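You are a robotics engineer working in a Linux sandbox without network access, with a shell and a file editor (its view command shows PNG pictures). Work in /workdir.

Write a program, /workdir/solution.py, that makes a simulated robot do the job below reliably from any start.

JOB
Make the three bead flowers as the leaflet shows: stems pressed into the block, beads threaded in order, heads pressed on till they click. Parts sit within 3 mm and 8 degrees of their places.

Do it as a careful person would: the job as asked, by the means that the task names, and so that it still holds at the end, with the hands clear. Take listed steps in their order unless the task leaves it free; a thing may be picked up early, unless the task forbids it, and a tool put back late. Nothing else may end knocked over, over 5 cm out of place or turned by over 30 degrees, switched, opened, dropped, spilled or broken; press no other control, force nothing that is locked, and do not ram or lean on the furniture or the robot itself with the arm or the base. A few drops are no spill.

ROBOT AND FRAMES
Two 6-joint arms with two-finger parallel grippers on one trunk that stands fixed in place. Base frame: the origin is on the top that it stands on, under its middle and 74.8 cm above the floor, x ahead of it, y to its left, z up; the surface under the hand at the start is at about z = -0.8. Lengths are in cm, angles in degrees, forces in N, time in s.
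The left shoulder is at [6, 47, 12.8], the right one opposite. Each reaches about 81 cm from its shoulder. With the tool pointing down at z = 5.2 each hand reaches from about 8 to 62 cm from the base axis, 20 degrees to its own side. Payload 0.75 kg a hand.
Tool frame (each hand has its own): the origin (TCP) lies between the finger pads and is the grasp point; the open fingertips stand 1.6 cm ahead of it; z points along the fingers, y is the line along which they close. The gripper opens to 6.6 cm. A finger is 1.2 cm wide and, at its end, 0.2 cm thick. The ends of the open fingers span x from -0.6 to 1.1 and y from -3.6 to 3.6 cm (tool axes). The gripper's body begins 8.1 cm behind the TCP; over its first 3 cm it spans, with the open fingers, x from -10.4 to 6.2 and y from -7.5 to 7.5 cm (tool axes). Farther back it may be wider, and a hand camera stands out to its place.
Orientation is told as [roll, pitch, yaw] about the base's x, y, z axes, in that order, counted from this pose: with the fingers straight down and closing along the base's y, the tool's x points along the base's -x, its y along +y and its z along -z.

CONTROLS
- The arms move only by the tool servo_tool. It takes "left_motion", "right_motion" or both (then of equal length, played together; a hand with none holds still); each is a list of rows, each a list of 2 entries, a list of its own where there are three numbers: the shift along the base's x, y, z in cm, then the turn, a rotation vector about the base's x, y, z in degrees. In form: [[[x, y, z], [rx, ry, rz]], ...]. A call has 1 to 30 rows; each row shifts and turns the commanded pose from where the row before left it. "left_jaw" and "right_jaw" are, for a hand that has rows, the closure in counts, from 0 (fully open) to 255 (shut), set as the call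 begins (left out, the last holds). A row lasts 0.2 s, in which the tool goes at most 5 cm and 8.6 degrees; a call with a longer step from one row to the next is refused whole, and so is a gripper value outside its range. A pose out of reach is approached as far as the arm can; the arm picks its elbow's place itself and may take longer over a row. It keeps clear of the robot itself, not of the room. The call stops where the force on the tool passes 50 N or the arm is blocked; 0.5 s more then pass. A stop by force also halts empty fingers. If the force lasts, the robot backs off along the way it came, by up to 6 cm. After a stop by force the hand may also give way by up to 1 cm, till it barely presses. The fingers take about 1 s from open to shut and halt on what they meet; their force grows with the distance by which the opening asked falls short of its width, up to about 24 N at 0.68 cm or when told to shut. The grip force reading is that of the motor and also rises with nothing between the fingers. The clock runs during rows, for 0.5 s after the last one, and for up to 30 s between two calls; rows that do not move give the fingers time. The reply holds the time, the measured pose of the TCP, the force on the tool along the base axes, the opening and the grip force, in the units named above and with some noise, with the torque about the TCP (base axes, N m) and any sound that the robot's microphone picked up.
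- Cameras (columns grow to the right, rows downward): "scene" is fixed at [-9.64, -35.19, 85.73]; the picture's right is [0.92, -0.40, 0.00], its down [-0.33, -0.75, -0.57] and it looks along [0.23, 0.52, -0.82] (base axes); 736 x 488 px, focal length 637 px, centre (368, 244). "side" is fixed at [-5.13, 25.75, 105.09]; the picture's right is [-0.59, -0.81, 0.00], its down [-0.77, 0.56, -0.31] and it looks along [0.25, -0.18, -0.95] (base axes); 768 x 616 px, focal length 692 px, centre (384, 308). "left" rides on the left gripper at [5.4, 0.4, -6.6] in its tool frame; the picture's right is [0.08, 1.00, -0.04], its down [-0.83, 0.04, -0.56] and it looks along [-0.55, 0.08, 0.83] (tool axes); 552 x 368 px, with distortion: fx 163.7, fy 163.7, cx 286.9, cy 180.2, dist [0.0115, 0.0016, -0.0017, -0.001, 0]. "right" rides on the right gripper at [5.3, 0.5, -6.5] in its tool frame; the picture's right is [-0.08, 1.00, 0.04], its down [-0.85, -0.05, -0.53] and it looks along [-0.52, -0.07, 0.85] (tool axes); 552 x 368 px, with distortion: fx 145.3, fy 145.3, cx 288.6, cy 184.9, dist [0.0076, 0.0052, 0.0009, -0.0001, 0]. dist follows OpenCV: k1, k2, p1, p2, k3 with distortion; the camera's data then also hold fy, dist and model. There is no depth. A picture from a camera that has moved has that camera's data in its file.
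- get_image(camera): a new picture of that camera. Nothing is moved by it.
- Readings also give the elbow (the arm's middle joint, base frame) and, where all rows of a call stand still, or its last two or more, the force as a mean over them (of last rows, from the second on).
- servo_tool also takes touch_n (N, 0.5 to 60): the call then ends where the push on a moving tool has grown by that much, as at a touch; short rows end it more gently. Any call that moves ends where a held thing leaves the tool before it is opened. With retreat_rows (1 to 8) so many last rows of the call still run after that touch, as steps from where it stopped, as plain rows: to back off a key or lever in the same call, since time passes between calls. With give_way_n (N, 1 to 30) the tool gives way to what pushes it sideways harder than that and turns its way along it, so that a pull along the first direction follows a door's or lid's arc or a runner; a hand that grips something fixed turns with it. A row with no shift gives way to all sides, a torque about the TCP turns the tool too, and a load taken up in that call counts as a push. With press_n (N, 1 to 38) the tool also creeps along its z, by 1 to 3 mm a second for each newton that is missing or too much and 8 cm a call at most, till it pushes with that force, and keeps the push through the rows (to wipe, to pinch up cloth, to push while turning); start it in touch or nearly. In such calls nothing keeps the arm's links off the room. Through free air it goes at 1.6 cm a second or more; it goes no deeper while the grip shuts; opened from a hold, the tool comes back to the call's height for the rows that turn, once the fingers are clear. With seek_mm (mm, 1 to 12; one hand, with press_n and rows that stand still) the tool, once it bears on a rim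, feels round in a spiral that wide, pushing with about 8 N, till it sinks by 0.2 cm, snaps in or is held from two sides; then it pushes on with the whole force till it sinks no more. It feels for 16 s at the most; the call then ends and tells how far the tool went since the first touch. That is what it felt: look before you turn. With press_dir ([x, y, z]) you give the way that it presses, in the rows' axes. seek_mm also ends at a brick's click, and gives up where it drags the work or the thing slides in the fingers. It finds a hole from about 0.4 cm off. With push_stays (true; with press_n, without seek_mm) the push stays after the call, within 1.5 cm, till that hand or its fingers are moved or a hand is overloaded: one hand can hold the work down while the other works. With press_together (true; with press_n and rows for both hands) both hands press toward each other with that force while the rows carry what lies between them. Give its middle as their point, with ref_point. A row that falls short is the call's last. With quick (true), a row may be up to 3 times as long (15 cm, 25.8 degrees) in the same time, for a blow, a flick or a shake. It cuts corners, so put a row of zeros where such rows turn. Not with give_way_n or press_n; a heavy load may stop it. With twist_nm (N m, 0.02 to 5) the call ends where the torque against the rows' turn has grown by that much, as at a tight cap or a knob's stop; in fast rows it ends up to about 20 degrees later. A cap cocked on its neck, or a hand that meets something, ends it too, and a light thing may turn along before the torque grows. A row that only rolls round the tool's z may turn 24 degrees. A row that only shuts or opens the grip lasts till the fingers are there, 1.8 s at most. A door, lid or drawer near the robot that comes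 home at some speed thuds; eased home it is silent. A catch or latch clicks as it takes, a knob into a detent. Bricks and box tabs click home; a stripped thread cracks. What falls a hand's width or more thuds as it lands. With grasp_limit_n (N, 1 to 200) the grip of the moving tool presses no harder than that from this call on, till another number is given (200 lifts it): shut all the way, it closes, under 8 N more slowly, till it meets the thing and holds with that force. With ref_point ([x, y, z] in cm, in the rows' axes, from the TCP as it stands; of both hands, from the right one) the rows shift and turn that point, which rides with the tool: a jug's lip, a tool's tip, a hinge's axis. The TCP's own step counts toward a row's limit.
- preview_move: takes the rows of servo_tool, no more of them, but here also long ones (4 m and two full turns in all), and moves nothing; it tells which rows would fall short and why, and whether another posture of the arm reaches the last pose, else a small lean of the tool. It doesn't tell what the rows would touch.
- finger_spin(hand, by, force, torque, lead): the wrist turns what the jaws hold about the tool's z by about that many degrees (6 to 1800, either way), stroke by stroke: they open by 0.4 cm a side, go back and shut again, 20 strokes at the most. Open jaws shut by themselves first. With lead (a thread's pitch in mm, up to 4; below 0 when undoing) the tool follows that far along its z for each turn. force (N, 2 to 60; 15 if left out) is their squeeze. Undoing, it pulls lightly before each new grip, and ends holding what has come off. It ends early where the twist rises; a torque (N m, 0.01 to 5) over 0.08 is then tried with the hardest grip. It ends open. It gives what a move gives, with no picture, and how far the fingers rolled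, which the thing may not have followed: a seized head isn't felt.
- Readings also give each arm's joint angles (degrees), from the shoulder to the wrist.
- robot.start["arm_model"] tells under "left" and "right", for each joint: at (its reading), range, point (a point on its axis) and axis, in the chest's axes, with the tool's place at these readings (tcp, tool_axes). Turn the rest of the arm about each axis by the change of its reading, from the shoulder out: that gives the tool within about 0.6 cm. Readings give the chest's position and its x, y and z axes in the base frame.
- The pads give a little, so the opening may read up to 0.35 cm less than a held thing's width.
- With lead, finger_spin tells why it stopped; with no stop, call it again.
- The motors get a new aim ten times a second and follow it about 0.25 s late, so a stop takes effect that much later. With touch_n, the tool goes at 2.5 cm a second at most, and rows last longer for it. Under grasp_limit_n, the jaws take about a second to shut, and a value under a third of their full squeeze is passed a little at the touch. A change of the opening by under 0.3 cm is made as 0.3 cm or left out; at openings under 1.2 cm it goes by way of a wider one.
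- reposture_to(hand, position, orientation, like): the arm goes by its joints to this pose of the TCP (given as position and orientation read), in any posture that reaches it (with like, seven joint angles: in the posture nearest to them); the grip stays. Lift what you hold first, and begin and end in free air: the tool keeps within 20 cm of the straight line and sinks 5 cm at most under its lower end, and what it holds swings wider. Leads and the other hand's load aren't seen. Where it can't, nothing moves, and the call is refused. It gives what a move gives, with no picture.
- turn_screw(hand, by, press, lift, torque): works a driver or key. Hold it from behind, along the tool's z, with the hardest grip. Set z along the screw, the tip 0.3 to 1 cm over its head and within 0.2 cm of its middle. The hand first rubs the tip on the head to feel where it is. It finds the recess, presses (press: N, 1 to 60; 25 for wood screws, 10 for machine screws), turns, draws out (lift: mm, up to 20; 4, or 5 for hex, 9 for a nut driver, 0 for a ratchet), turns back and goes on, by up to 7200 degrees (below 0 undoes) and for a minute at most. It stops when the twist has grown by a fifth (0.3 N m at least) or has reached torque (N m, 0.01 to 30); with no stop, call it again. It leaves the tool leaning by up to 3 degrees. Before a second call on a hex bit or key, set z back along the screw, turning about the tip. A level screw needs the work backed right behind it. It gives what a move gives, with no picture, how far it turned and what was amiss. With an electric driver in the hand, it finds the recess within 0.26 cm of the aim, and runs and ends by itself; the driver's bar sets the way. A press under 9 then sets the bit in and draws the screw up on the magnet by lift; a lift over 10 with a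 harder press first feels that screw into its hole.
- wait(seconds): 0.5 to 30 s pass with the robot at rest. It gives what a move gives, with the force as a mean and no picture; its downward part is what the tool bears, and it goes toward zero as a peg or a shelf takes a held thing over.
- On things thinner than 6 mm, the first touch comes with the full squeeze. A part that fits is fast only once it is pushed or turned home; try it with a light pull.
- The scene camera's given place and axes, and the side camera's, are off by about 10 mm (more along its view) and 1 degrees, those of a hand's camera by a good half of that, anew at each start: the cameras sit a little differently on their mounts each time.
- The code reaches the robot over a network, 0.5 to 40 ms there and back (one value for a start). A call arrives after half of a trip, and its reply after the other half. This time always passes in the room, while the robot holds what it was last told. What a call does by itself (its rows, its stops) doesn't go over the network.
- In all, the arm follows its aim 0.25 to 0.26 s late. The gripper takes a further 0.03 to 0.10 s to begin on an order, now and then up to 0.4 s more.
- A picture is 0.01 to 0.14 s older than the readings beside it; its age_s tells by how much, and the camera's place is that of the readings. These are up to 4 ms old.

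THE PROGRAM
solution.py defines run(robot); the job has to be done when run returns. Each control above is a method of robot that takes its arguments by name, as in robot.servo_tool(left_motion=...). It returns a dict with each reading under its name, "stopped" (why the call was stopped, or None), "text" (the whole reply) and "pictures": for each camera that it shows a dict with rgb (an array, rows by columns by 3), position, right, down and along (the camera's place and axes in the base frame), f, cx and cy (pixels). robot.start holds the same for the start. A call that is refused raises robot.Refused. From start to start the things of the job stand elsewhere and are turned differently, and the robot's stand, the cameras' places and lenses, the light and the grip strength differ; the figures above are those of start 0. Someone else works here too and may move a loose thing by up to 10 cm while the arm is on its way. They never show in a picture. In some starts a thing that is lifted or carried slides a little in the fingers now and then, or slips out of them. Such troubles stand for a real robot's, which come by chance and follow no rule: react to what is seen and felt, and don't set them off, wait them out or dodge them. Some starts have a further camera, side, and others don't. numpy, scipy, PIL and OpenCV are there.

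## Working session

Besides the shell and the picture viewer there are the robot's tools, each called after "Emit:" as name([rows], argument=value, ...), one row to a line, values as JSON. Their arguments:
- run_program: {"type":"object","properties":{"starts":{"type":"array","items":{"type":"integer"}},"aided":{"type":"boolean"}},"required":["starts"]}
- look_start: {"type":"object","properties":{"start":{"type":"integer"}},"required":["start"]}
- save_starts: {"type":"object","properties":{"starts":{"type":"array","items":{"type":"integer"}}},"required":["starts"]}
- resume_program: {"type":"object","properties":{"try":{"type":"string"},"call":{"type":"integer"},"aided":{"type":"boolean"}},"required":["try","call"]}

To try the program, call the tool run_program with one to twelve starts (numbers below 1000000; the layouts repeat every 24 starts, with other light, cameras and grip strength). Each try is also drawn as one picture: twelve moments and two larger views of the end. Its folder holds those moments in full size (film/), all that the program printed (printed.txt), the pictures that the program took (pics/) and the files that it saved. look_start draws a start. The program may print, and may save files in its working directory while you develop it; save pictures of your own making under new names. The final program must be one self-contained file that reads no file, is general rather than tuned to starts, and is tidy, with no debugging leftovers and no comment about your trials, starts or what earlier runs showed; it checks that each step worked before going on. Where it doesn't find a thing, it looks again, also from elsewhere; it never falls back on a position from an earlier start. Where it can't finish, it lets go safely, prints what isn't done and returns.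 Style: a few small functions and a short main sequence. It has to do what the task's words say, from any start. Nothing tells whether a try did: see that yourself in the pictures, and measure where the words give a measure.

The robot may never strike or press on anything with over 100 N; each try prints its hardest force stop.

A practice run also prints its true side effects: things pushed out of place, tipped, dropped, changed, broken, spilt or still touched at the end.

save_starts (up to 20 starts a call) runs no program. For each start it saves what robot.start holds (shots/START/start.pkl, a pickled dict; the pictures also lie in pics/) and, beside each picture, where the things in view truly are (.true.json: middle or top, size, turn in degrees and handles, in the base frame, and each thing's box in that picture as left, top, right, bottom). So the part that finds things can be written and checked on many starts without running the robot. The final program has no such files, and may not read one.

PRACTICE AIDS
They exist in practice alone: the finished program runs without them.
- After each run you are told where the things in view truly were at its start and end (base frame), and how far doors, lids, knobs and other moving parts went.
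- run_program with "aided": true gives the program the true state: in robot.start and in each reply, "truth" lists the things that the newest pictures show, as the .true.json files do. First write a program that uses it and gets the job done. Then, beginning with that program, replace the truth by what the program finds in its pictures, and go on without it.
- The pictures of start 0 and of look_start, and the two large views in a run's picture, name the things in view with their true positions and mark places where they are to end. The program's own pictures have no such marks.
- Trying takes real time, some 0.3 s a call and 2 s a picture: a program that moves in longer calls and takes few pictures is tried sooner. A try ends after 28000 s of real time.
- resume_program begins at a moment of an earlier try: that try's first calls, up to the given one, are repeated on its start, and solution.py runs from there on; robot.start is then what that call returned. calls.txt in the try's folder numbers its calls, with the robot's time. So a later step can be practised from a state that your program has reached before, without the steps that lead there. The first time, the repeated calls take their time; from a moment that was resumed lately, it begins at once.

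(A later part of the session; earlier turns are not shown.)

```bash
cd /workdir && cat src/b_view.py; cat exp/off.py | head -80; cat exp/notes.py
```

```text
# ---------------------------------------------------------------- pictures

CHROMA_AXES = unit(np.array([[1, -1, 0], [1, 1, -2]])).T.astype(np.float32)
FINGER_GREY = np.array([1.09, 1.0, 0.93])
EDGE_BIAS = 0.5   # pixels by which blur may make all outlines look wider or narrower
# Hue, usual saturation and hue tolerance in log-chroma space.
COLOURS = {"green": (146, 0.42, 45), "teal": (-151, 0.45, 35), "blue": (-112, 0.45, 35), "purple": (-55, 0.38, 38),
           "pink": (-4, 0.24, 45), "red": (37, 0.9, 38), "orange": (63, 0.7, 35), "yellow": (85, 0.85, 28),
           "olive": (122, 0.38, 48), "brown": (50, 0.45, 40), "wood": (65, 0.4, 60)}


class View:
    """A hand camera's picture and the place that it was taken from."""

    def __init__(self, picture, arm):
        self.rgb, self.arm, self.gap = picture["rgb"], arm, arm.gap
        self.size = np.array(self.rgb.shape[1::-1])
        self.focal = np.array([picture["f"], picture.get("fy", picture["f"])])
        self.middle = np.array([picture["cx"], picture["cy"]]) - 0.5
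        self.dist = np.array(picture.get("dist", np.zeros(5)))
        self.q = arm.sharpened(arm.q, camera_pose(picture) * arm.told_mount.inv)
        self.follow_arm()

    def follow_arm(self):
        """Applies the arm's calibration to the camera's place and colours, and masks the fingers."""
        self.tool = self.arm.tool(self.q + self.arm.offsets)
        self.pose = self.tool * self.arm.mount
        self.colours = np.minimum(self.rgb * self.arm.balance, 255).astype(np.float32)
        self.hidden = np.zeros(self.rgb.shape[:2], np.uint8)
        for piece in finger_pieces(self.gap):
            self.hide(self.tool(piece))

    def hide(self, points):
        """Masks a convex thing."""
        points = points[(points - self.pose.p) @ self.pose.axis > 0.2]
        if len(points):
            pixels = self.project(points).astype(np.float32)
            cv2.fillConvexPoly(self.hidden, np.round(8 * cv2.convexHull(pixels)).astype(np.int32), 1, shift=3)

    def hide_load(self):
        if self.arm.load:
            self.hide(self.tool(self.arm.load.pose(self.arm.load.points)))

    def in_hand(self):
        """The view as if it had ridden along with the hand since, like the part that the hand holds."""
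        view = copy.copy(self)
        view.pose = self.arm.pose * self.arm.mount
        return view

    def project(self, points):
        local = (np.asarray(points) - self.pose.p) @ self.pose.R
        xy = local[..., :2] / np.maximum(local[..., 2:], 0.2)
        k1, k2, p1, p2 = self.dist[:4]
        x, y = np.clip(xy[..., 0], -3, 3), np.clip(xy[..., 1], -3, 3)
        r2 = np.minimum(x * x + y * y, 1.1 * np.sum((self.size / 2 / self.focal) ** 2))
        skew = np.stack([2 * p1 * x * y + p2 * (r2 + 2 * x * x), p1 * (r2 + 2 * y * y) + 2 * p2 * x * y], -1)
        return (xy * (1 + k1 * r2 + k2 * r2 * r2)[..., None] + skew) * self.focal + self.middle

    def local_rays(self, pixels):
        matrix = np.r_[np.c_[np.diag(self.focal), self.middle], [Z]]
        xy = cv2.undistortPoints(np.array(pixels, float).reshape(-1, 1, 2), matrix, self.dist)[:, 0]
        return unit(np.c_[xy, np.ones(len(xy))])

    def shows(self, pixels):
        return sample(self.hidden, pixels, outside=1) == 0

    def zoom(self, points):
        """Pixels for each cm at these points."""
        return self.focal[0] / norm(points - self.pose.p)


def look(arm):
    """Takes a picture once the hand has come to rest."""
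    time.sleep(0.4)
    return View(arm.robot.get_image(camera=arm.side)["pictures"][arm.side], arm)


def finger_pieces(gap):
    """Convex pieces of both fingers in the tool frame."""
    sections = [(1.6, -0.2, 0.9, 0.2), (-1.5, -0.9, 1.6, 1.4), (-3.6, -2.0, 2.2, 2.6), (-6.8, -2.4, 2.2, 2.6)]
    return [np.array([[x, side * (gap / 2 + y), z] for z, *xs, thick in pair for x in xs for y in (0, thick)])
            for side in (-1, 1) for pair in zip(sections, sections[1:])]


def sample(image, pixels, outside=0):
    """Interpolated image values at an array of pixel positions."""
    shape = pixels.shape[:-1]
    where = pixels.astype(np.float32).reshape(-1, shape[-1] if shape else 1, 2)
    values = cv2.remap(image, where, None, cv2.INTER_LINEAR, borderValue=outside)
    return values.reshape(shape + image.shape[2:])


def logs(rgb):
    return np.log(rgb + 8)


def likeness(rgb, colour):
    """How well pixels match a colour: 0 is not at all, 1 is fully."""
    chroma = logs(rgb) @ CHROMA_AXES
    if colour == "white":
        return np.clip(1.4 - norm(chroma) / 0.16, 0, 1)
    hue, saturation, tolerance = COLOURS[colour]
    along, across = np.moveaxis(chroma @ turn(Z * hue)[:2, :2].astype(np.float32), -1, 0)
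    off = np.degrees(np.arctan2(across, along)) / tolerance
    return np.clip(along / saturation, 0, 1.2) * np.clip(1 - off**2, 0, 1)


# ---------------------------------------------------------------- fitting outlines

@dataclass
class Piece:
    """A convex piece of a thing. A mark lies on the other pieces and faces one way; a hole is a colourless mark."""
    points: np.ndarray
    colour: str = None
    faces: np.ndarray = None


def trace(view, pieces):
    """For each visible (pose, piece): its index, points along its outline, their pixels and outward normals.

    Later pieces hide earlier ones, and pieces of one colour merge.
    """
    loops = []
    for index, (pose, piece) in enumerate(pieces):
        if piece.faces is None or angle(pose.R @ piece.faces, view.pose.p - pose(piece.points[0])) < 72:
            pixels = view.project(pose(piece.points))
            loop = cv2.convexHull(pixels.astype(np.float32), returnPoints=False)[:, 0]
            steps = np.diff(pixels[np.r_[loop, loop[0]]], axis=0)
            loops.append((index, pose, piece, loop, pixels[loop], norm(steps), unit(steps)[:, ::-1] * [1, -1]))
    for index, pose, piece, loop, _, lengths, normals in loops:
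        way = np.r_[0, np.cumsum(lengths + lengths.mean())]
        spots = np.linspace(0, way[-1], int(np.clip(lengths.sum() / 2, 14, 160)), endpoint=False)
        points = np.stack([np.interp(spots, way, column) for column in piece.points[np.r_[loop, loop[0]]].T], 1)
        pixels = view.project(pose(points))
        normals = normals[np.minimum(np.searchsorted(way, spots, "right"), len(loop)) - 1]
        seen = view.shows(pixels + 1.5 * normals)
        for other, _, cover, _, corners, _, sides in loops:
            merged = other < index and piece.faces is None and piece.colour == cover.colour
            if cover.faces is None and (other > index or merged):
                seen &= np.max((pixels + normals) @ sides.T - np.sum(corners * sides, 1), 1) > 0
        if seen.sum() >= 3:
            yield index, points[seen], pixels[seen], normals[seen]


def edges(view, pixels, normals, colour, reach):
    """For each normal the way to the likeliest edge of a piece, its strength and how well its colour fits (0 to 1)."""
    steps = np.arange(-round(2 * reach) - 6, round(2 * reach) + 7) / 2
    lines = pixels[:, None] + normals[:, None] * steps[:, None]
    beside = normals[:, None, ::-1] * [0.8, -0.8]
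    profile = sum(sample(view.colours, lines + k * beside) for k in (-1, 0, 1)) / 3
    slope = ndimage.gaussian_filter1d(profile, 1.3, axis=1, order=1)
    steep = np.hypot(slope.mean(2), 1.5 * norm(slope @ CHROMA_AXES))
    profile = ndimage.uniform_filter1d(profile, 3, axis=1)
    change = np.roll(logs(profile), -3, 1) - np.roll(logs(profile), 3, 1)
    fits, contrast = np.maximum(change.mean(2), 0), 0
    if colour:
        like = likeness(profile, colour)
        inside, outside = np.maximum(np.roll(like, 3, 1), np.roll(like, 6, 1)), np.roll(like, -3, 1)
        contrast = np.hypot(change.mean(2), norm(change @ CHROMA_AXES))
        fits = np.maximum(inside - outside, 0) + inside * contrast * (1.5 if colour == "white" else 0.7)
        contrast = contrast * (outside < inside + 0.1)
    peak = (steep >= np.roll(steep, 1, 1)) & (steep > np.roll(steep, -1, 1)) & (abs(steps) <= reach) & view.shows(lines)
    strength, fits = np.tanh(2.5 * fits + 0.6 * contrast) * peak, np.minimum(5 * fits, 1) * peak
    rows, best = np.arange(len(pixels)), np.argmax(strength * np.exp(-(steps / reach) ** 2), 1)
    a, b, c = steep[rows, best - 1], steep[rows, best], steep[rows, best + 1]
    ways = steps[best] + np.clip(0.25 * (a - c) / np.minimum(a - 2 * b + c, -1e-6), -0.3, 0.3)
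    return ways, strength[rows, best], fits[rows, best]


def fit(views, model, spread, reach=0.5):
    """Fits outlines to the edges in some views.

    model(x) lists (pose, piece) pairs for the unknowns x, which are expected within spread of zero.
    Returns x and, for each piece, how many of its outline's points lie on an edge and how many are in sight.
    """
    spread = np.array(spread, float)
    x = np.zeros(len(spread))
    counts = np.zeros((2, len(model(x))))
    for shrink in (1, 1, 0.7, 0.45, 0.25, 0.1, 0.1):
        pieces, nudged, rows = model(x), [model(x + nudge) for nudge in np.diag(0.01 * spread)], []
        for view in views:
            for index, points, pixels, normals in trace(view, pieces):
                span = np.clip(shrink * reach * view.zoom(pieces[index][0](points.mean(0))), 1.5, 40)
                moved = view.project([other[index][0](points) for other in nudged])
                rows.append((100 * np.sum((moved - pixels) * normals, 2).T,
                             *edges(view, pixels, normals, pieces[index][1].colour, span),
                             np.full(len(points), span), np.full(len(points), index)))
        if not rows:
            return x, 0 * counts
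        slopes, misses, strengths, fits, reaches, owners = map(np.concatenate, zip(*rows))
        slopes = np.c_[slopes, np.full(len(slopes), EDGE_BIAS)]
        step, weights = np.zeros(len(x) + 1), strengths / reaches
        for _ in range(4):
            step = np.linalg.lstsq(np.r_[slopes * weights[:, None], np.eye(len(step))],
                                   np.r_[misses * weights, -x / spread, 0], rcond=None)[0]
            weights = strengths / reaches / np.sqrt(1 + (4 * (misses - slopes @ step) / reaches) ** 2)
        x = x + step[:-1] * spread
        hits = (abs(misses - slopes @ step) < 1.1) * fits
        counts = np.array([np.bincount(owners, w, counts.shape[1]) for w in (hits, None)], float)
    return x, counts


def lathe(profile, count=24):
    """Points of a solid of revolution with the given (radius, height) profile."""
    return np.concatenate([radius * circle(count) + height * Z for radius, height in profile])
import sys,time,re;sys.path.insert(0,'.')
from util import *
import os
def say(*a): print(*[('%.2f'%x if isinstance(x,float) else x) for x in a])
open('tmp/all.py','w').write(''.join(open(f).read() for f in sorted(glob.glob('src/*.py'))))
exec(compile(open('tmp/all.py').read(),'tmp/all.py','exec'))
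def tourviews(run,n=21):
    L=readlog(run);n=21 if int(re.findall(r'\d{3}_',run)[0][:3])<33 else 24
    class Rb: start=L[0][2]
    A={s:Arm(Rb,s) for s in('left','right')};V=[]
    for name,k,r in L[1:]:
        if name=='get_image':
            V.append(View(r['pictures'][k['camera']],A[k['camera']]))
            if len(V)==n: break
        else:
            for a in A.values(): a.read(r)
    return list(A.values()),V,truth(int(run.split('start')[1])%24)
def caltour(run,n=21):
    f='tmp/cal_%s.pkl'%run.split('/')[-1]
    A,V,T=tourviews(run,n)
    if not os.path.exists(f):
        M=Matches(V);calibrate(A,M);pickle.dump(([(a.offsets,a.mount.p,a.mount.R,a.balance) for a in A],M.points()),open(f,'wb'))
    c,P=pickle.load(open(f,'rb'))
    for a,(o,p,R,b) in zip(A,c): a.offsets,a.mount,a.balance=o,Pose(p,R),b
    for v in V: v.follow_arm()
    return A,V,T,P
def facing(v,c,half=3.5,size=350,items=(),grid=False,up=Z):
    """virtual crop looking straight at c"""
    c=np.array(c,float);d=unit(c-v.pose.p);r=unit(np.cross(d,up+.01*X));u=np.cross(r,d);t=np.linspace(-half,half,size)
    im=cv2.remap(v.rgb[...,::-1].copy(),v.project(c+t[None,:,None]*r-t[:,None,None]*u).astype(np.float32),None,cv2.INTER_CUBIC);k=(size-1)/2/half
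    if grid:
        for a,b in lattice(*[np.arange(-int(half),half)]*2): cv2.circle(im,(int((a+half)*k+.5),int((b+half)*k+.5)),2 if a==b==0 else 1,(255,0,0),-1)
    for i,pts,px,_ in trace(v,items):
        pose=items[i][0]
        for p,ok in zip(pose(pts)-v.pose.p,v.shows(px)):
            p=p*norm(c-v.pose.p)/(p@d);cv2.circle(im,(int((p@r+half)*k*8),int((half-p@u)*k*8)),7,(0,0,255) if ok else (255,0,0),-1,16,3)
    return im
def plot(S,V,h=1.5):
    im=mosaic(V,TABLE+Z*(S.table+h)).astype(np.uint8);im=np.ascontiguousarray(im[...,::-1])
    def poly(pts,c): cv2.polylines(im,[cv2.convexHull(np.round((pts-TABLE[0,0])[:,1::-1]/CELL).astype(np.int32))],True,c)
    for s in S.stands+S.leaflet.sheets+S.walls: poly(s.points,(0,0,255))
    for s in S.clutter: poly(s.pose.p[None]+.1*circle(4),(0,0,0))
    for p in S.parts:
        if p.pose is not None: poly(p.middle+1.4*(p.pose(p.points)-p.middle),(255,0,0))
    return im[::-1,::-1]
NAMES=[None,'green bead','orange bead','pink bead','purple bead','green bead','yellow bead','orange bead','white bead','teal bead','pink bead','purple bead','green bead','yellow stem','blue head','green stem']
def check(S,T):
    E=[min([p.pose(Z*p.height/2)-t['centre'] for p in S.parts if str(p)==n and p.pose is not None] or [np.ones(3)*99],key=norm) for n,t in list(zip(NAMES,T))[1:]];m=np.median(E,0)
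    return 'shift',m,'table %.2f scale %.3f'%(S.table-T[0]['foot_top_z'][0],S.scale*22/T[0]['size'][0]),[(n,e-m) for n,e in zip(NAMES[1:],E) if norm(e-m)>.55],'missing',[str(p) for p in S.parts if p.pose is None]
import zlib
def notes(run):
    """yields (call number, what, args, reply) of a run"""
    if '/' not in run: run=sorted(glob.glob(f'runs/{run}*'))[0]
    L=[]
    with open(run+'/log.pkl','rb') as f:
        while True:
            try: L.append(pickle.load(f))
            except Exception: break
    A={}
    def back(o):
        if isinstance(o,tuple) and len(o)==2 and o[0]=='View':
            n,k,r=L[o[1]];a=A[k['camera']];a.read(next(x[2] for x in L[o[1]::-1] if 'left_position' in x[2]))
            p=r['pictures'][k['camera']];v=View(dict(p,rgb=cv2.imdecode(p['rgb'],1)),a);v.n=o[1];return v
        if isinstance(o,tuple) and len(o)==2 and isinstance(o[1],dict):
            x=object.__new__(globals()[o[0]]);vars(x).update(back(o[1]));return modern(x)
        if isinstance(o,dict): return {k:back(v) for k,v in o.items()}
        if isinstance(o,list): return [back(v) for v in o]
        return o
    with open(run+'/notes.pkl','rb') as f:
        while True:
            try: n,what,z=pickle.load(f)
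            except Exception: break
            get=lambda z=z:back(pickle.loads(zlib.decompress(z)))
            if what=='scene': A.update({a.side:a for a in get()[0].arms})
            yield n,what,get,L
def shown(v,p,c=None,half=3.5,size=300): return facing(v,p.middle if c is None else c,half,size,[(p.pose,x) for x in p.pieces])
def tours(run,only=None):
    """yields (n, builder after the survey, views) of the later tours"""
    last=None
    for n,w,get,L in notes(run):


# ---- development notes
_NAMES=[None,'green bead','orange bead','pink bead','purple bead','green bead','yellow bead','orange bead','white bead','teal bead','pink bead','purple bead','green bead','yellow stem','blue head','green stem']
_KIND={'green bead':'round','pink bead':'round','white bead':'round','orange bead':'disc','purple bead':'cube','yellow bead':'barrel','teal bead':'barrel','yellow stem':'short','green stem':'long','orange stem':'medium|mid','blue head':'forget','white head':'daisy','red head':'tulip'}
def _true(part,p):
    import re
    T=[t for t in DEV['truth'] or [] if re.search(_KIND[str(part)],t['name']) and norm(np.array(t['centre'])-p)<2.5]
    return min(T,key=lambda t:norm(np.array(t['centre'])-p),default=None)
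def _err(part,pose):
    c=pose(Z*part.height/2);t=_true(part,c)
    return (c-t['centre'],t['tilt']) if t else (np.full(3,np.nan),None)
_N=open('notes.pkl','wb')
def _plain(o):
    if isinstance(o,View): return ('View',o.n)
    if isinstance(o,Arm): return ('Arm',_plain({k:v for k,v in vars(o).items() if k!='robot'}))
    if isinstance(o,(Pose,Solid,Piece,Part,Flower,Scene,Leaflet,Move)): return (type(o).__name__,_plain(vars(o)))
    if isinstance(o,Builder): return ('Builder',_plain(dict(arms=o.arms,scene=o.scene,busy=o.busy and o.busy.side)))
    if isinstance(o,dict): return {k:_plain(v) for k,v in o.items() if k not in('image','page','first_views')}
    if isinstance(o,list): return [_plain(v) for v in o]
    return o
def _back(o):
    if isinstance(o,tuple) and len(o)==2 and isinstance(o[1],dict):
        x=object.__new__(globals()[o[0]]);vars(x).update(_back(o[1]));return x
    if isinstance(o,dict): return {k:_back(v) for k,v in o.items()}
    if isinstance(o,list): return [_back(v) for v in o]
    return o
_look=look
def look(arm):
    v=_look(arm);v.n=DEV['n'];return v
def note(what,*a):
    import zlib
    _pk.dump((DEV['n'],what,zlib.compress(_pk.dumps(_plain(list(a))))),_N);_N.flush()
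    tl=lambda g:round(np.degrees(np.arcsin(-g.R[2,0])))
    if what=='scene':
        S=a[0].scene;say('SCENE scale',round(S.scale,3),'table',S.table,'missing',[str(p) for p in S.parts if p.pose is None],'lying',[str(p) for p in S.parts if p.pose is not None and not p.upright],[f.done for f in S.flowers])
    if what=='move':
        _,p,m=a;say('MOVE',p,m.arm.side,'mount' if m.mounts else 'shift',m.cost,*((m.grasp.p,tl(m.grasp)) if m.grasp else ['PRESS']),'->',m.target.p,tl(m.target))
    if what in('see','sits'):
        p,V,pose,c=a;say('  ',what,len(V),'moved',pose(Z*p.waist)-p.middle,'lean',angle(pose.axis,Z),'cert',float(c),'err',*_err(p,pose))
    if what=='grip':
        p,arm,g,held,m=a;say('   grip miss',held(Z*p.waist)-m.held(Z*p.waist),'gap',arm.gap,np.ptp(m.held(p.points)[:,1]),'push',arm.push,'err',*_err(p,arm.pose*held))
    if what=='hold':
        arm,V,pose,c,al=a;p=arm.load;pose=arm.pose.inv*pose;say('   hold',len(V),'mid',pose(Z*p.waist)-p.middle,'turn',turn_between(p.pose.R,pose.R).round(1),'cert',float(c),'err',*_err(p,arm.pose*pose),*(['ALT',np.array(al)] if np.argmax(al) else []))
    if what=='column':
        f,p,V,pose,c=a;s=f.parts[0];say('  ',what,pose(Z*p.waist)-p.middle,'lean',turn_between(p.pose.R,pose.R)[:2].round(1),'share',share(c),(c[0]/(c[1]+1)).round(1),'err',*(_err(s,pose*Pose(Z*f.seat(0))) if f.done else ()))
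    if what=='over':
        f,arm,e,off,V=a;p=arm.load;t=_true(p,(arm.pose*p.pose)(Z*p.height/2));s=f.parts[0];ts=f.done and _true(s,s.pose(Z*s.height/2))
        F=np.array([np.cross(e.R[:,1],Z),e.R[:,1],Z])
        V[0].hide(V[0].tool(p.pose(p.points)));c=f.column().at(f.foot);ft,_=measure(V,c,.4,[.3,.3,.001,.01,.01])
        say('   OVER',off,'col',(F@(ft.p-f.foot.p))[:2],'miss',F@(arm.pose(p.pose.p)-e(p.pose.p)),'true',F@(np.array(t['centre'])-ts['centre']-Z*(p.height+s.height)/2) if t and ts else None)
    if what in('in','put'):
        f,arm,e=a;p=arm.load;say('  ',what,arm.pose(p.pose.p)-e(p.pose.p),'push',arm.push,'gap',arm.gap,'err',*_err(p,arm.pose*p.pose),*[(t['centre'],t['yaw'],t['tilt']) for t in DEV['truth'] or [] if 'block' in t['name']])
```

```bash
cd /workdir && sed -n 67,107p runs/033_start120/out.txt | cut -c1-200; echo; sed -n 44,85p runs/033_start121/out.txt | cut -c1-200
```

```text
[184 204s] DROP green stem [41.87 20.39 18.71]
[186 207s] TROUBLE Trouble with the green stem: slipped
[236 267s]    block 0.90
[236 267s]    green stem [42.3  37.7  -0.13] 90.91 0.61 0.74
[236 267s] SCENE scale 1.01 table -0.67 missing [] lying ['green stem', 'red head'] [1, 0, 1]
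[236 267s] MOVE green stem left shift 14.97 [41.76 25.62  0.72] 0 -> [38.2  34.28  0.68] 0
[250 292s]    see 6 moved [-0.02 -1.66 -0.06] lean 90.41 cert 0.98 err [0.38 0.15 0.15] 90
[256 298s]    grip miss [0.03 0.4  0.15] gap 0.49 0.56 push 11.30 err [0.78 0.15 0.15] 90
[259 302s]    hold 1 mid [-0.01 -0.06 -0.02] turn [-0.   0.1  0.2] cert 0.81 err [0.41 0.08 0.11] 90
[264 306s]    put [ 0.04 -0.05 -0.07] push 8.10 gap 0.49 err [0.35 0.06 0.19] 90 ([32.2, 12.3, 0.8], -107.0, 0)
[266 309s] MOVE green stem left mount 12.93 [38.47 34.02  0.89] 40 -> [33.93 12.8  12.7 ] -51
[279 324s]    see 6 moved [-0.02  0.05  0.01] lean 89.89 cert 0.94 err [0.34 0.12 0.21] 90
[285 330s]    grip miss [ 0.14 -0.05  0.08] gap 0.49 0.56 push 7.00 err [0.34 0.12 0.21] 90
[295 341s]    hold 3 mid [ 0.05 -0.03  0.  ] turn [ 0.1 -0.   0.1] cert 0.90 err [0.75 0.08 0.07] 179
[295 341s]    column [-0.    0.03  0.  ] lean [0. 0.] share 0.08 [0.2 0. ] err
[295 341s] TROUBLE Trouble with the green stem: the block is no longer where it was
[338 397s]    block 0.93
[338 397s] SCENE scale 1.01 table -0.67 missing ['green stem'] lying ['red head'] [1, 0, 1]
[338 397s] MOVE green stem left mount 6.41 [29.85 45.17 37.04] 0 -> [31.74 13.35 12.47] -51
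[346 411s]    hold 3 mid [ 0.   -0.01 -0.02] turn [-0.   0.1 -0. ] cert 0.90 err [0.49 0.18 0.09] 180
[346 411s]    column [-0.01 -0.05  0.  ] lean [-0.  0.] share 0.08 [0.2 0. ] err
[346 411s] TROUBLE Trouble with the green stem: the block is no longer where it was
[387 468s]    block 0.94
[387 468s] SCENE scale 1.01 table -0.67 missing ['green stem'] lying ['red head'] [1, 0, 1]
[387 468s] MOVE green stem left mount 6.41 [30.03 44.98 36.89] 1 -> [33.43 13.62 12.5 ] -51
[395 480s]    hold 3 mid [-0.02 -0.01 -0.03] turn [0.2 0.2 0.3] cert 0.92 err [0.89 0.3  0.01] 178
[395 480s]    column [0. 0. 0.] lean [0. 0.] share 0.00 [0. 0.] err
[395 480s] TROUBLE Trouble with the green stem: the block is no longer where it was
[436 534s]    block 0.94
[436 534s] SCENE scale 1.01 table -0.67 missing ['green stem'] lying ['red head'] [1, 0, 1]
[436 534s] MOVE green stem left mount 6.47 [29.91 44.95 36.85] 0 -> [31.48 11.97 12.54] -50
[444 546s]    hold 3 mid [-0.01 -0.01 -0.02] turn [0.  0.1 0. ] cert 0.92 err [ 0.23 -0.    0.04] 178
[444 546s]    column [ 0.05 -0.03  0.  ] lean [-0. -0.] share 0.09 [0.2 0. ] err
[444 546s] TROUBLE Trouble with the green stem: the block is no longer where it was
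[487 604s]    block 0.94
[487 604s] SCENE scale 1.01 table -0.67 missing ['green stem'] lying ['red head'] [1, 0, 1]
[487 604s] MOVE green stem left mount 6.74 [29.85 44.91 36.9 ] 0 -> [32.56 13.75 12.43] -50
[495 616s]    hold 3 mid [ 0.01 -0.01 -0.01] turn [0.2 0.1 0.2] cert 0.93 err [0.7  0.38 0.03] 178
[495 616s]    column [-0.03 -0.12  0.  ] lean [-0.  0.] share 0.25 [0.6 0. ] err
[495 616s] TROUBLE Trouble with the green stem: the block is no longer where it was
[495 616s] GIVEUP the green stem could not be handled

[68 108s] DROP yellow stem [41.58 24.85 14.45]
[70 111s] TROUBLE Trouble with the yellow stem: slipped
[120 171s]    block 0.98
[120 171s]    yellow stem [ 33.85 -18.77   0.48] 0.11 0.32 0.16
[120 171s]    yellow stem [47.77 20.44 -0.26] 90.19 0.87 0.40
[120 171s] SCENE scale 0.99 table -0.33 missing [] lying ['yellow stem', 'red head'] [0, 0, 0]
[120 171s] TROUBLE Trouble with the yellow stem: no way to get at the yellow stem
[171 243s]    block 0.97
[171 243s]    yellow stem [ 35.15 -19.21   0.59] 0.44 0.33 0.25
[171 243s]    yellow stem [ 35.13 -21.3   -1.99] 1.01 0.39 0.19
[171 243s]    yellow stem [ 33.43 -21.77  -1.1 ] 0.67 0.32 0.18
[171 243s]    yellow stem [44.03 26.53  0.36] 0.69 0.32 0.14
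[171 243s]    yellow stem [43.62 28.42 -0.26] 91.07 0.95 0.38
[171 243s] SCENE scale 0.99 table -0.33 missing [] lying ['yellow stem', 'red head'] [0, 0, 0]
[171 243s] TROUBLE Trouble with the yellow stem: no way to get at the yellow stem
[222 316s]    block 0.92
[222 316s]    yellow stem [54.6  31.24 -0.19] 0.02 0.30 0.15
[222 316s]    yellow stem [-7.24 29.32 -0.55] 0.17 0.33 0.13
[222 316s]    yellow stem [-5.12 28.51  0.71] 0.16 0.30 0.12
[222 316s]    yellow stem [ 35.36 -21.82   0.17] 0.22 0.30 0.11
[222 316s]    yellow stem [43.5  28.49 -0.02] 89.32 0.91 0.38
[222 316s] SCENE scale 0.99 table -0.33 missing [] lying ['yellow stem', 'red head'] [0, 0, 0]
[222 316s] TROUBLE Trouble with the yellow stem: no way to get at the yellow stem
[275 391s]    block 0.94
[275 391s]    yellow stem [ 32.8  -25.48   1.08] 0.15 0.37 0.14
[275 391s]    yellow stem [ 33.66 -25.83  -0.55] 0.08 0.35 0.13
[275 391s]    yellow stem [-4.85 24.43  0.14] 0.39 0.32 0.12
[275 391s]    yellow stem [48.67 18.55  0.11] 90.15 0.55 0.38
[275 391s]    yellow stem [55.14 35.74  0.17] 73.34 0.50 0.16
[275 391s]    yellow stem [55.15 33.64  0.03] 90.09 0.47 0.16
[275 391s]    yellow stem [53.57  0.68  0.1 ] 90.61 0.40 0.15
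[275 391s]    yellow stem [54.15 12.   -0.  ] 89.97 0.53 0.15
[275 391s]    yellow stem [54.4  18.67  0.3 ] 89.68 0.50 0.15
[275 391s]    yellow stem [53.48  2.71 -0.04] 89.85 0.48 0.15
[275 391s]    yellow stem [ 23.87 -17.18  -0.09] 90.09 0.42 0.12
[275 391s]    yellow stem [10.15 62.03 -0.86] 72.44 0.44 0.12
[275 391s]    yellow stem [74.3  30.42 -0.05] 89.99 0.51 0.12
[275 391s]    yellow stem [ 23.51 -30.35  -0.14] 72.19 0.35 0.11
[275 391s]    yellow stem [24.78 45.43  0.09] 90.48 0.44 0.11
[275 391s] SCENE scale 0.99 table -0.33 missing ['yellow stem'] lying ['red head'] [0, 0, 0]
[275 391s] TROUBLE Trouble with the yellow stem: the yellow stem is not in sight
[275 391s] GIVEUP the yellow stem could not be handled
```

```bash
cd /workdir && f(){ sed -n $2p runs/033_start$1/out.txt | grep -vE '^\[[0-9]+ [0-9]+s\]    [a-z]+ (stem|head|bead) .* 0\.[34][0-9] 0\.[0-9]+$' | cut -c1-170; echo; }; f 122 58,76; f 123 31,77; f 124 62,112; f 125 40,90
```

```text
[179 200s] DROP green stem [41.14 28.89 19.55]
[181 203s] TROUBLE Trouble with the green stem: slipped
[233 268s]    block 0.92
[233 268s]    green stem [46.04 25.67 -0.09] 89.90 0.50 0.25
[233 268s] SCENE scale 1.04 table -0.74 missing ['green stem'] lying ['red head'] [1, 0, 1]
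[233 268s] TROUBLE Trouble with the green stem: the green stem is not in sight
[286 342s]    block 0.92
[286 342s] SCENE scale 1.04 table -0.74 missing ['green stem'] lying ['red head'] [1, 0, 1]
[286 342s] TROUBLE Trouble with the green stem: the green stem is not in sight
[339 415s]    block 0.94
[339 415s] SCENE scale 1.04 table -0.74 missing ['green stem'] lying ['red head'] [1, 0, 1]
[339 415s] TROUBLE Trouble with the green stem: the green stem is not in sight
[388 483s]    block 0.93
[388 483s] SCENE scale 1.04 table -0.74 missing ['green stem'] lying ['red head'] [1, 0, 1]
[388 483s] TROUBLE Trouble with the green stem: the green stem is not in sight
[388 483s] GIVEUP the green stem could not be handled

[68 96s] DROP yellow stem [41.12 42.26 16.09]
[69 98s]    !! ['heard: thud']
[70 99s] TROUBLE Trouble with the yellow stem: slipped
[118 153s]    block 0.99
[118 153s]    yellow stem [39.23 42.41 -0.72] 88.44 0.97 0.69
[118 153s] SCENE scale 1.07 table -0.85 missing [] lying ['yellow stem', 'red head'] [0, 0, 0]
[118 153s] MOVE yellow stem left shift 16.24 [31.81 42.79  0.45] 10 -> [26.09  1.4   0.61] 10
[132 179s]    see 6 moved [ 0.   -0.05  0.04] lean 89.29 cert 0.91 err [-0.61  0.1  -0.01] 90
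[138 185s]    grip miss [0.3  0.57 0.32] gap 0.50 0.60 push 14.10 err [-0.91  0.8  -0.01] 90
[141 190s]    hold 1 mid [-0.23  0.01 -0.02] turn [0.1 0.3 0.5] cert 0.84 err [-0.4   0.18  0.12] 89
[146 194s]    put [-0.08 -0.17  0.13] push 4.00 gap 0.50 err [-0.41  0.06  0.13] 90 ([36.2, 21.4, 0.9], 168.0, 0)
[148 197s] MOVE yellow stem left mount 12.97 [25.66  1.8   0.63] 40 -> [42.5  19.09  8.28] -49
[161 209s]    see 6 moved [ 0.08 -0.01 -0.01] lean 89.87 cert 0.92 err [-0.34  0.04  0.02] 90
[167 216s]    grip miss [0.34 0.48 0.25] gap 0.50 0.60 push 6.10 err [0.16 0.54 0.02] 90
[175 225s]    hold 3 mid [ 0.02  0.08 -0.05] turn [0.2 0.  0.2] cert 0.89 err [-0.48  0.31 -0.07] 1
[175 225s]    column [-0.07  0.06  0.  ] lean [0. 0.] share 0.29 [0.6 0. ] err
[175 225s] TROUBLE Trouble with the yellow stem: the block is no longer where it was
[222 285s]    block 0.98
[222 285s]    green bead [40.44 36.88 -0.04] 0.00 0.50 0.52
[222 285s]    green bead [41.51 36.8   0.66] 76.11 0.69 1.11
[222 285s]    purple bead [42.3  -4.33 -0.86] 0.03 0.83 2.73
[222 285s] SCENE scale 1.07 table -0.85 missing ['yellow stem'] lying ['green bead', 'red head'] [0, 0, 0]
[222 285s] MOVE yellow stem left mount 6.15 [30.07 45.   32.74] 0 -> [43.2  21.52  8.22] -49
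[230 301s]    hold 3 mid [-0.   -0.   -0.03] turn [-0.2  0.  -0.2] cert 0.88 err [-0.44  0.27  0.05] 2
[230 301s]    column [ 0.04  0.02 -0.  ] lean [-0.  0.] share 0.00 [0. 0.] err
[230 301s] TROUBLE Trouble with the yellow stem: the block is no longer where it was
[275 358s]    block 0.96
[275 358s] SCENE scale 1.07 table -0.85 missing ['yellow stem'] lying ['green bead', 'red head'] [0, 0, 0]
[275 358s] MOVE yellow stem left mount 6.26 [29.98 45.11 32.58] 0 -> [41.66 19.46  8.19] -49
[283 370s]    hold 3 mid [ 0.01  0.   -0.04] turn [-0.2  0.  -0.2] cert 0.86 err [-0.67  0.21  0.09] 1
[283 370s]    column [0. 0. 0.] lean [0. 0.] share 0.00 [0. 0.] err
[283 370s] TROUBLE Trouble with the yellow stem: the block is no longer where it was
[326 428s]    block 0.98
[326 428s] SCENE scale 1.07 table -0.85 missing ['yellow stem'] lying ['green bead', 'red head'] [0, 0, 0]
[326 428s] MOVE yellow stem left mount 6.62 [30.13 44.76 32.67] 0 -> [41.65 20.45  8.17] -49
[334 443s]    hold 3 mid [-0.03  0.   -0.02] turn [-0.2  0.1 -0.2] cert 0.84 err [-0.96  0.39  0.34] 2
[334 443s]    column [0.06 0.13 0.  ] lean [-0. -0.] share 0.25 [0.6 0. ] err
[334 443s] TROUBLE Trouble with the yellow stem: the block is no longer where it was
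[381 505s]    block 0.98
[381 505s] SCENE scale 1.07 table -0.85 missing ['yellow stem'] lying ['green bead', 'red head'] [0, 0, 0]
[381 505s] MOVE yellow stem left mount 6.62 [29.92 45.07 32.62] 0 -> [42.25 21.2   8.2 ] -48
[389 518s]    hold 3 mid [-0.19 -0.01 -0.04] turn [ 0.2 -7.6  0.1] cert 0.85 err [-0.9   1.02  0.25] 3 ALT [0.84 0.33 0.42 0.79 0.81 0.43 0.85]
[389 518s]    column [0. 0. 0.] lean [0. 0.] share 0.00 [0. 0.] err
[389 518s] TROUBLE Trouble with the yellow stem: the block is no longer where it was
[389 518s] GIVEUP the yellow stem could not be handled

[118 183s] DROP yellow stem [33.08 26.95 14.68]
[120 186s] TROUBLE Trouble with the yellow stem: slipped
[168 246s]    block 0.95
[168 246s]    yellow stem [33.26 27.    0.15] 89.15 0.97 0.40
[168 246s] SCENE scale 0.99 table -0.12 missing [] lying ['yellow stem', 'red head'] [0, 0, 0]
[168 246s] MOVE yellow stem left shift 21.76 [37.82 21.85  1.41] 20 -> [34.9  30.01  1.4 ] 20
[182 272s]    see 6 moved [ 0.05 -0.   -0.04] lean 90.36 cert 0.83 err [-0.33 -0.37  0.23] 90
[188 278s]    grip miss [0.23 0.08 0.38] gap 0.48 0.55 push 12.30 err [-0.33 -0.37  0.23] 90
[191 282s]    hold 1 mid [-0.01 -0.07 -0.03] turn [0.3 0.2 0.8] cert 0.81 err [-0.25 -0.4   0.28] 89
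[196 286s]    put [ 0.03  0.1  -0.03] push 7.80 gap 0.48 err [-0.27 -0.31  0.18] 90 ([24.2, 11.1, 1.2], 1.0, 0)
[198 290s] MOVE yellow stem left mount 12.33 [35.58 29.97  1.37] 40 -> [17.93 10.47  8.42] -49
[211 306s]    see 6 moved [-0.   -0.07  0.01] lean 89.27 cert 0.93 err [-0.27 -0.38  0.22] 90
[217 312s]    grip miss [0.34 0.18 0.25] gap 0.48 0.55 push 11.60 err [-0.27 -0.58  0.22] 90
[225 322s]    hold 3 mid [-0.25  0.06 -0.07] turn [0.  0.7 0. ] cert 0.58 err [-0.4  -0.23  0.18] 1
[225 322s]    column [0. 0. 0.] lean [0. 0.] share 0.00 [0. 0.] err
[225 322s] TROUBLE Trouble with the yellow stem: the block is no longer where it was
[272 380s]    block 0.90
[272 380s] SCENE scale 0.99 table -0.12 missing ['yellow stem'] lying ['red head'] [0, 0, 0]
[272 380s] MOVE yellow stem left mount 5.28 [29.91 45.07 32.13] 0 -> [16.11  9.8   8.49] -48
[280 391s]    hold 3 mid [-0.11  0.03 -0.03] turn [0.  0.3 0.1] cert 0.62 err [-0.7  -0.63  0.3 ] 0
[280 391s]    column [0. 0. 0.] lean [0. 0.] share 0.00 [0. 0.] err
[280 391s] TROUBLE Trouble with the yellow stem: the block is no longer where it was
[327 451s]    block 0.89
[327 451s] SCENE scale 0.99 table -0.12 missing ['yellow stem'] lying ['red head'] [0, 0, 0]
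[327 451s] MOVE yellow stem left mount 5.52 [30.01 45.08 32.05] 0 -> [17.98 11.13  8.47] -48
[335 461s]    hold 3 mid [-0.22  0.02 -0.09] turn [ 0.  -7.3  0. ] cert 0.59 err [0.66 0.22 0.62] 2 ALT [0.58 0.23 0.28 0.52 0.53 0.46 0.59]
[335 461s]    column [0. 0. 0.] lean [0. 0.] share 0.00 [0. 0.] err
[335 461s] TROUBLE Trouble with the yellow stem: the block is no longer where it was
[386 522s]    block 0.91
[386 522s] SCENE scale 0.99 table -0.12 missing ['yellow stem'] lying ['red head'] [0, 0, 0]
[386 522s] MOVE yellow stem left mount 7.27 [30.05 45.13 31.9 ] 0 -> [15.75 11.04  8.52] -55
[394 535s]    hold 3 mid [-0.22  0.02 -0.1 ] turn [ 0.  -7.4  0. ] cert 0.64 err [nan nan nan] None ALT [0.44 0.39 0.33 0.42 0.54 0.59 0.64]
[394 535s]    column [0. 0. 0.] lean [0. 0.] share 0.00 [0. 0.] err
[394 535s] TROUBLE Trouble with the yellow stem: the block is no longer where it was
[441 598s]    block 0.91
[441 598s] SCENE scale 0.99 table -0.12 missing ['yellow stem'] lying ['red head'] [0, 0, 0]
[441 598s] MOVE yellow stem left shift 6.87 [29.99 45.11 31.94] 0 -> [30.27 28.5   4.39] 0
[444 608s]    hold 1 mid [ 0.15 -0.01  0.07] turn [-0.2 -8.3 -2. ] cert 0.75 err [nan nan nan] None ALT [ 0.28  0.63  0.62  0.18  0.72 -0.05  0.75]
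[445 610s]    !! ['stopped: stopped in row 3 (left hand): the held thing left the tool; the commanded pose is now the measured one', 'stopped in row 3 (left hand): the he
[445 610s] TROUBLE Trouble with the yellow stem: stopped in row 3 (left hand): the held thing left the tool; the commanded pose is now the measured one
[445 610s] GIVEUP the yellow stem could not be handled
[445 610s] CRASH  run
    say('GIVEUP',e);lost.append(flower);B.withdraw()
                                        ~~~~~~~~~~^^
  File "solution.py", line 1741, in withdraw
    put_down(arm, planner.room, self.part, planner.lay_aside())
    ~~~~~~~~^^^^^^^^^^^^^^^^^^^^^^^^^^^^^^^^^^^^^^^^^^^^^^^^^^^
  File "solution.py", line 1518, in put_down
    travel(arm, room, move.target + HOVER * Z, arm.gap)
                      ~~~~~~~~~~~~^~~~~~~~~~~
TypeError: unsupported operand type(s) for +: 'NoneType' and 'float'

[68 104s] DROP yellow stem [32.34 46.26 14.4 ]
[70 106s] TROUBLE Trouble with the yellow stem: slipped
[120 166s]    block 0.87
[120 166s]    yellow stem [41.51 41.85 -0.48] 89.17 0.97 0.69
[120 166s] SCENE scale 1.03 table -0.61 missing [] lying ['yellow stem', 'red head'] [0, 0, 0]
[120 166s] MOVE yellow stem left shift 14.69 [36.29 46.53  0.59] 0 -> [35.2  48.22  0.74] 0
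[134 191s]    see 6 moved [-0.   -0.03  0.  ] lean 89.48 cert 0.95 err [-0.59  0.05 -0.2 ] 90
[140 197s]    grip miss [ 0.05 -0.01  0.41] gap 0.48 0.58 push 14.20 err [-0.69  0.05 -0.2 ] 90
[143 202s]    hold 1 mid [-0.03 -0.09 -0.  ] turn [ 0.   0.1 -6.2] cert 0.80 err [-0.76  0.29 -0.2 ] 91
[148 206s]    put [ 0.03 -0.07 -0.13] push 4.50 gap 0.48 err [-0.82  0.28 -0.19] 90 ([27.0, 21.3, 1.1], -88.0, 0)
[150 210s] MOVE yellow stem left mount 12.75 [34.67 47.52  0.88] 40 -> [26.95 27.79  8.31] -49
[163 220s]    see 6 moved [ 0.31 -0.25 -0.1 ] lean 89.90 cert 0.99 err [-0.57  0.1  -0.13] 90
[169 225s]    !! ['stopped: stopped in row 1 (left hand): the force on the tool passed its limit at 61 N (the readings are from after the stop); the commanded pose is now
[169 225s] TROUBLE Trouble with the yellow stem: stopped in row 1 (left hand): the force on the tool passed its limit at 61 N (the readings are from after the stop); the 
[219 285s]    block 0.82
[219 285s]    yellow stem [33.74 46.57 -0.21] 90.82 0.97 0.77
[219 285s]    white head [-9.41 -4.54  1.62] 90.07 0.59 0.69
[219 285s]    white head [-5.45 -1.21  1.26] 91.65 0.53 0.59
[219 285s] SCENE scale 1.03 table -0.61 missing [] lying ['yellow stem', 'red head', 'white head'] [0, 0, 0]
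[219 285s] MOVE yellow stem left mount 16.40 [39.25 52.24  0.85] 40 -> [26.32 27.36  8.3 ] -51
[225 324s]    see 2 moved [0.02 0.04 0.05] lean 89.54 cert 0.88 err [-0.68  0.07 -0.09] 90
[231 330s]    grip miss [ 0.18 -0.25  0.24] gap 0.48 0.58 push 8.30 err [-0.88  0.27 -0.09] 90
[240 340s]    hold 3 mid [ 0.07 -0.09  0.03] turn [-0.5 -0.3 -0.6] cert 0.85 err [-0.67  0.07 -0.09] 2
[240 340s]    column [0. 0. 0.] lean [0. 0.] share 0.00 [0. 0.] err
[240 340s] TROUBLE Trouble with the yellow stem: the block is no longer where it was
[285 396s]    block 0.86
[285 396s]    white head [27.21 -3.26 -0.17] 0.02 0.64 0.31
[285 396s] SCENE scale 1.03 table -0.61 missing ['yellow stem'] lying ['red head'] [0, 0, 0]
[285 396s] MOVE yellow stem left mount 5.27 [29.79 45.02 32.28] 0 -> [27.65 28.62  8.33] -52
[293 434s]    hold 3 mid [ 0.02  0.   -0.01] turn [0.2 0.  0.2] cert 0.84 err [-0.57 -0.09 -0.02] 1
[293 434s]    column [0. 0. 0.] lean [0. 0.] share 0.00 [0. 0.] err
[293 434s] TROUBLE Trouble with the yellow stem: the block is no longer where it was
[344 494s]    block 0.80
[344 494s] SCENE scale 1.03 table -0.61 missing ['yellow stem'] lying ['red head'] [0, 0, 0]
[344 494s] MOVE yellow stem left mount 5.75 [30.13 45.17 32.56] 0 -> [25.41 27.13  8.28] -52
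[352 506s]    hold 3 mid [ 0.01  0.   -0.01] turn [-0.2 -0.  -0.2] cert 0.86 err [-0.55  0.17 -0.1 ] 1
[352 506s]    column [0. 0. 0.] lean [0. 0.] share 0.00 [0. 0.] err
[352 506s] TROUBLE Trouble with the yellow stem: the block is no longer where it was
[399 565s]    block 0.84
[399 565s] SCENE scale 1.03 table -0.61 missing ['yellow stem'] lying ['red head'] [0, 0, 0]
[399 565s] MOVE yellow stem left mount 5.83 [29.91 45.09 32.2 ] 0 -> [27.25 29.58  8.26] -52
[407 576s]    hold 3 mid [ 0.01 -0.01 -0.02] turn [0.2 0.1 0.2] cert 0.86 err [-0.44 -0.11 -0.02] 1
[407 576s]    column [0. 0. 0.] lean [0. 0.] share 0.00 [0. 0.] err
[407 576s] TROUBLE Trouble with the yellow stem: the block is no longer where it was
[407 576s] GIVEUP the yellow stem could not be handled
```

```bash
cd /workdir && cat tmp/i.py tmp/v.py tmp/r.py; python tmp/i.py 033_start120 291 293 295 491 493 495
```

```text
"""i.py RUN n n n: whole pictures (nearest get_image at or after n)"""
exec(open('exp/off.py').read())
ims=[]
for a in sys.argv[1:]:
    if '_' in a: L=next(notes(a))[3];continue
    k=int(a)
    while L[k][0]!='get_image': k+=1
    im=cv2.imdecode(L[k][2]['pictures'][L[k][1]['camera']]['rgb'],1)[...,::-1].copy();im=cv2.resize(im,None,fx=.64,fy=.64,interpolation=cv2.INTER_AREA);cv2.putText(im,str(k),(2,14),0,.5,(0,0,255));ims.append(im)
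mont(ims,'tmp/a.png',4)
"""v.py RUN n:what[:half] ... : overlay crops of notes"""
exec(open('exp/off.py').read())
ims=[];want=[a.split(':') for a in sys.argv[2:]]
for n,w,get,L in notes(sys.argv[1]):
    for x in want:
        if int(x[0])==n and x[1]==w:
            a=get();h=float(x[2]) if len(x)>2 else 3.5;c=None
            if w in('see','sits'): p,V=a[0].at(a[2]),a[1]
            if w=='hold': p,V=a[0].load.at(a[2]),a[1];[setattr(v,'pose',a[0].pose*a[0].mount) for v in V]
            if w=='column': p,V=a[1].at(a[3]),a[2];c=p.pose(Z*p.waist/2)
            if w in('over','blocked'):
                f,arm,V=a[0],a[1],a[-1];p=arm.load.at(arm.pose*arm.load.pose);col=f.column().at(f.foot)
                ims.append(facing(V[0],p.pose.p,h,240,[(col.pose,q) for q in col.pieces[-1:]]+[(p.pose,q) for q in p.pieces]));continue
            ims+=[shown(v,p,c,h,240) for v in (V[-1:] if len(x)>3 else V)]
mont(ims,'tmp/a.png',6)
"""r.py RUN lo hi: raw readings"""
exec(open('exp/off.py').read())
for n,w,get,L in notes(sys.argv[1]):
    if w=='scene': A={a.side:a for a in get()[0].arms};break
for k in range(int(sys.argv[2]),int(sys.argv[3])+1):
    nm,kw,r=L[k]
    if nm=='servo_tool':
        s='left' if 'left_motion' in kw else 'right';a=A[s];a.read(r);print(k,r['time'],s[0],len(kw[s+'_motion']),a.pose.p.round(2),r[s+'_ft_force'],a.gap,r[s+'_grasp_force'],r.get('heard') or '',(r['stopped'] or '')[:20])
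```

View /workdir/tmp/a.png

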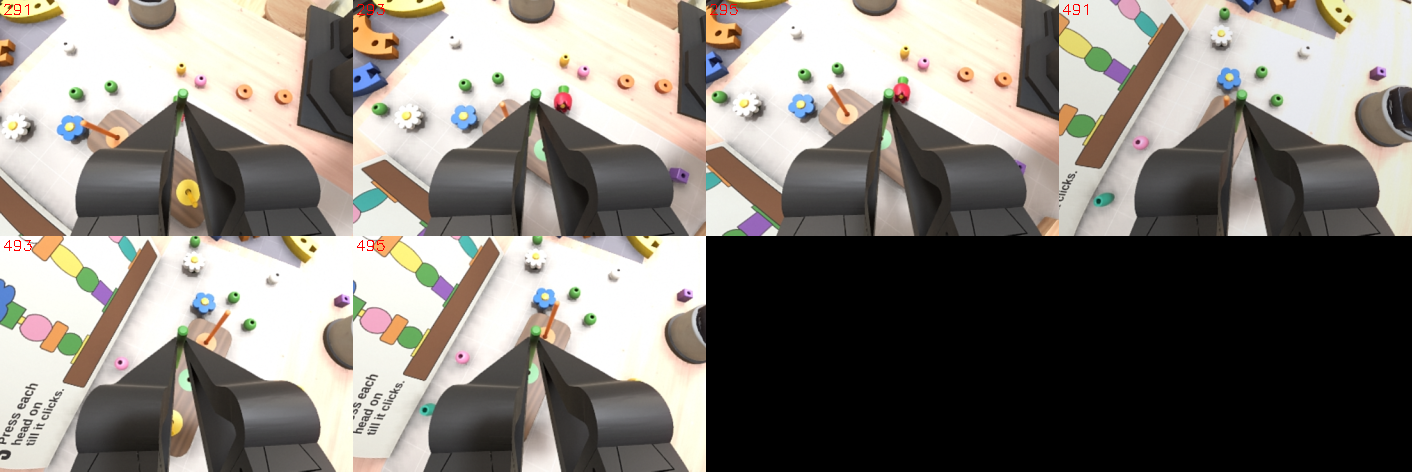

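```bash
cd /workdir && python tmp/r.py 033_start125 162 172;python tmp/r.py 033_start123 160 176; python tmp/r.py 033_start124 440 446;  sed -n 198,232p runs/033_start122/out.txt | cut -c1-170
```

```text
162 219.8 l 2 [34.39 47.52  5.67] [-1.4, 2.5, 1.0] 2.26 0.0  
164 221.3 l 2 [34.8  47.29  2.39] [0.3, -1.2, 3.0] 2.26 0.1  
165 222.0 l 1 [34.93 47.36  1.96] [0.2, -0.9, 2.1] 2.26 0.1  
166 222.7 l 1 [34.93 47.34  1.57] [0.7, 0.7, 2.3] 2.26 0.0  
167 223.5 l 1 [34.9  47.3   1.21] [-5.1, -5.2, 12.7] 2.29 1.4  
168 224.2 l 1 [34.91 47.28  1.2 ] [-16.4, -5.1, 27.3] 2.37 4.0  
169 225.0 l 3 [34.75 47.73  1.22] [4.5, -1.7, -1.0] 0.85 0.1  stopped in row 1 (le
170 226.2 l 3 [34.61 47.71  1.26] [1.1, -0.3, -3.3] 1.85 0.0  
171 227.8 l 5 [34.41 47.56  7.43] [0.0, -0.4, -2.2] 1.85 0.1  
160 209.4 l 6 [25.4   1.79  5.45] [2.0, -4.9, -0.8] 2.2 0.0  
162 211.2 l 2 [25.57  1.87  1.97] [-0.6, 2.4, 1.6] 2.2 0.0  
163 212.0 l 1 [25.7   1.88  1.78] [-1.0, 0.9, 1.1] 2.2 0.2  
164 212.7 l 1 [25.8   1.74  1.51] [0.0, -1.3, 2.7] 2.2 0.1  
165 213.4 l 1 [25.79  1.78  1.19] [-0.5, -0.7, 1.4] 2.2 0.1  
166 214.1 l 1 [25.83  1.69  1.03] [-3.2, 4.3, 10.6] 2.2 0.0  
167 215.7 l 3 [25.41  1.44  1.02] [-2.0, 1.8, 6.1] 0.5 27.9  
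168 217.4 l 6 [25.71  2.13  6.2 ] [0.0, -1.2, -2.6] 0.5 28.1  
169 221.2 l 16 [42.2  19.05 14.57] [-5.8, 6.0, -0.6] 0.5 27.7  
170 222.2 l 2 [47.28 21.1  14.63] [-4.9, 5.5, -0.1] 0.5 27.8  
172 223.7 l 3 [40.68 21.57 14.57] [4.2, -5.6, 0.5] 0.5 28.0  
174 225.1 l 2 [42.2  19.12 14.45] [-4.1, 6.6, -0.6] 0.5 28.0  
176 227.0 l 4 [41.9  18.99 19.97] [-0.5, 0.9, -2.3] 0.5 27.9  
440 598.2 r 9 [ 27.99 -39.79  25.72] [3.6, 1.6, 2.5] 6.6 0.1  
442 606.0 r 4 [ 30.01 -45.17  24.99] [1.0, 0.4, 1.8] 6.6 0.1  
443 608.1 l 7 [30.05 28.5  10.77] [1.3, -0.5, 2.0] 0.31 26.8  
445 610.2 l 3 [30.21 28.49  5.89] [0.8, -0.6, 0.4] 0.0 21.5  stopped in row 3 (le
[1042 1244s] DROP blue head [32.89  0.14 14.3 ]
[1044 1247s] TROUBLE Trouble with the blue head: slipped
[1092 1309s]    block 0.80
[1092 1309s]    green stem [46.39 25.93 -0.58] 90.59 0.46 0.25
[1092 1309s]    green stem [30.02 -6.87  2.63] 89.97 0.34 0.16
[1092 1309s]    blue head [41.06 -1.44 -0.96] 0.01 0.54 1.52
[1092 1309s]    blue head [42.97 -1.56 -0.1 ] 48.74 0.82 0.81
[1092 1309s] SCENE scale 1.04 table -0.74 missing ['green stem'] lying ['blue head', 'red head'] [4, 0, 5]
[1092 1309s] TROUBLE Trouble with the blue head: no way to get at the blue head
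[1145 1396s]    block 0.78
[1145 1396s]    green stem [47.59 27.13 -1.  ] 89.44 0.49 0.27
[1145 1396s]    green stem [32.16 -4.13  2.67] 75.68 0.37 0.11
[1145 1396s]    blue head [41.25 -1.44 -0.34] 0.08 0.48 1.41
[1145 1396s]    blue head [42.99 -1.57 -0.09] 48.79 0.83 0.83
[1145 1396s] SCENE scale 1.04 table -0.74 missing ['green stem'] lying ['blue head', 'red head'] [4, 0, 5]
[1145 1396s] TROUBLE Trouble with the blue head: no way to get at the blue head
[1196 1474s]    block 0.80
[1196 1474s]    green stem [17.6  21.68 -1.41] 1.64 0.31 0.13
[1196 1474s]    green stem [48.26 28.3  -0.43] 90.06 0.41 0.26
[1196 1474s]    green stem [35.38 -3.91  2.99] 90.73 0.32 0.15
[1196 1474s]    green stem [43.19 22.99  1.84] 73.99 0.30 0.14
[1196 1474s]    green stem [27.41 -0.79  2.5 ] 70.97 0.32 0.13
[1196 1474s]    green stem [45.03 24.18 -0.77] 91.54 0.58 0.13
[1196 1474s]    blue head [41.11 -1.51 -0.79] 0.03 0.59 1.49
[1196 1474s]    blue head [42.96 -1.68  0.06] 48.73 0.87 0.82
[1196 1474s] SCENE scale 1.04 table -0.74 missing ['green stem'] lying ['blue head', 'red head'] [4, 0, 5]
[1196 1474s] TROUBLE Trouble with the blue head: no way to get at the blue head
[1247 1559s]    block 0.82
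[1247 1559s]    green stem [47.96 27.96 -0.42] 90.00 0.44 0.25
[1247 1559s]    green stem [25.78 -6.32  2.83] 89.91 0.31 0.12
[1247 1559s]    blue head [41.17 -1.36 -0.95] 0.06 0.59 1.52
[1247 1559s]    blue head [42.86 -1.56  0.1 ] 49.19 0.89 0.79
[1247 1559s] SCENE scale 1.04 table -0.74 missing ['green stem'] lying ['blue head', 'red head'] [4, 0, 5]
[1247 1559s] TROUBLE Trouble with the blue head: no way to get at the blue head
[1247 1559s] GIVEUP the blue head could not be handledTraceback (most recent call last):
  File "/workdir/tmp/r.py", line 6, in <module>
    nm,kw,r=L[k]
            ~^^^
IndexError: list index out of range
```

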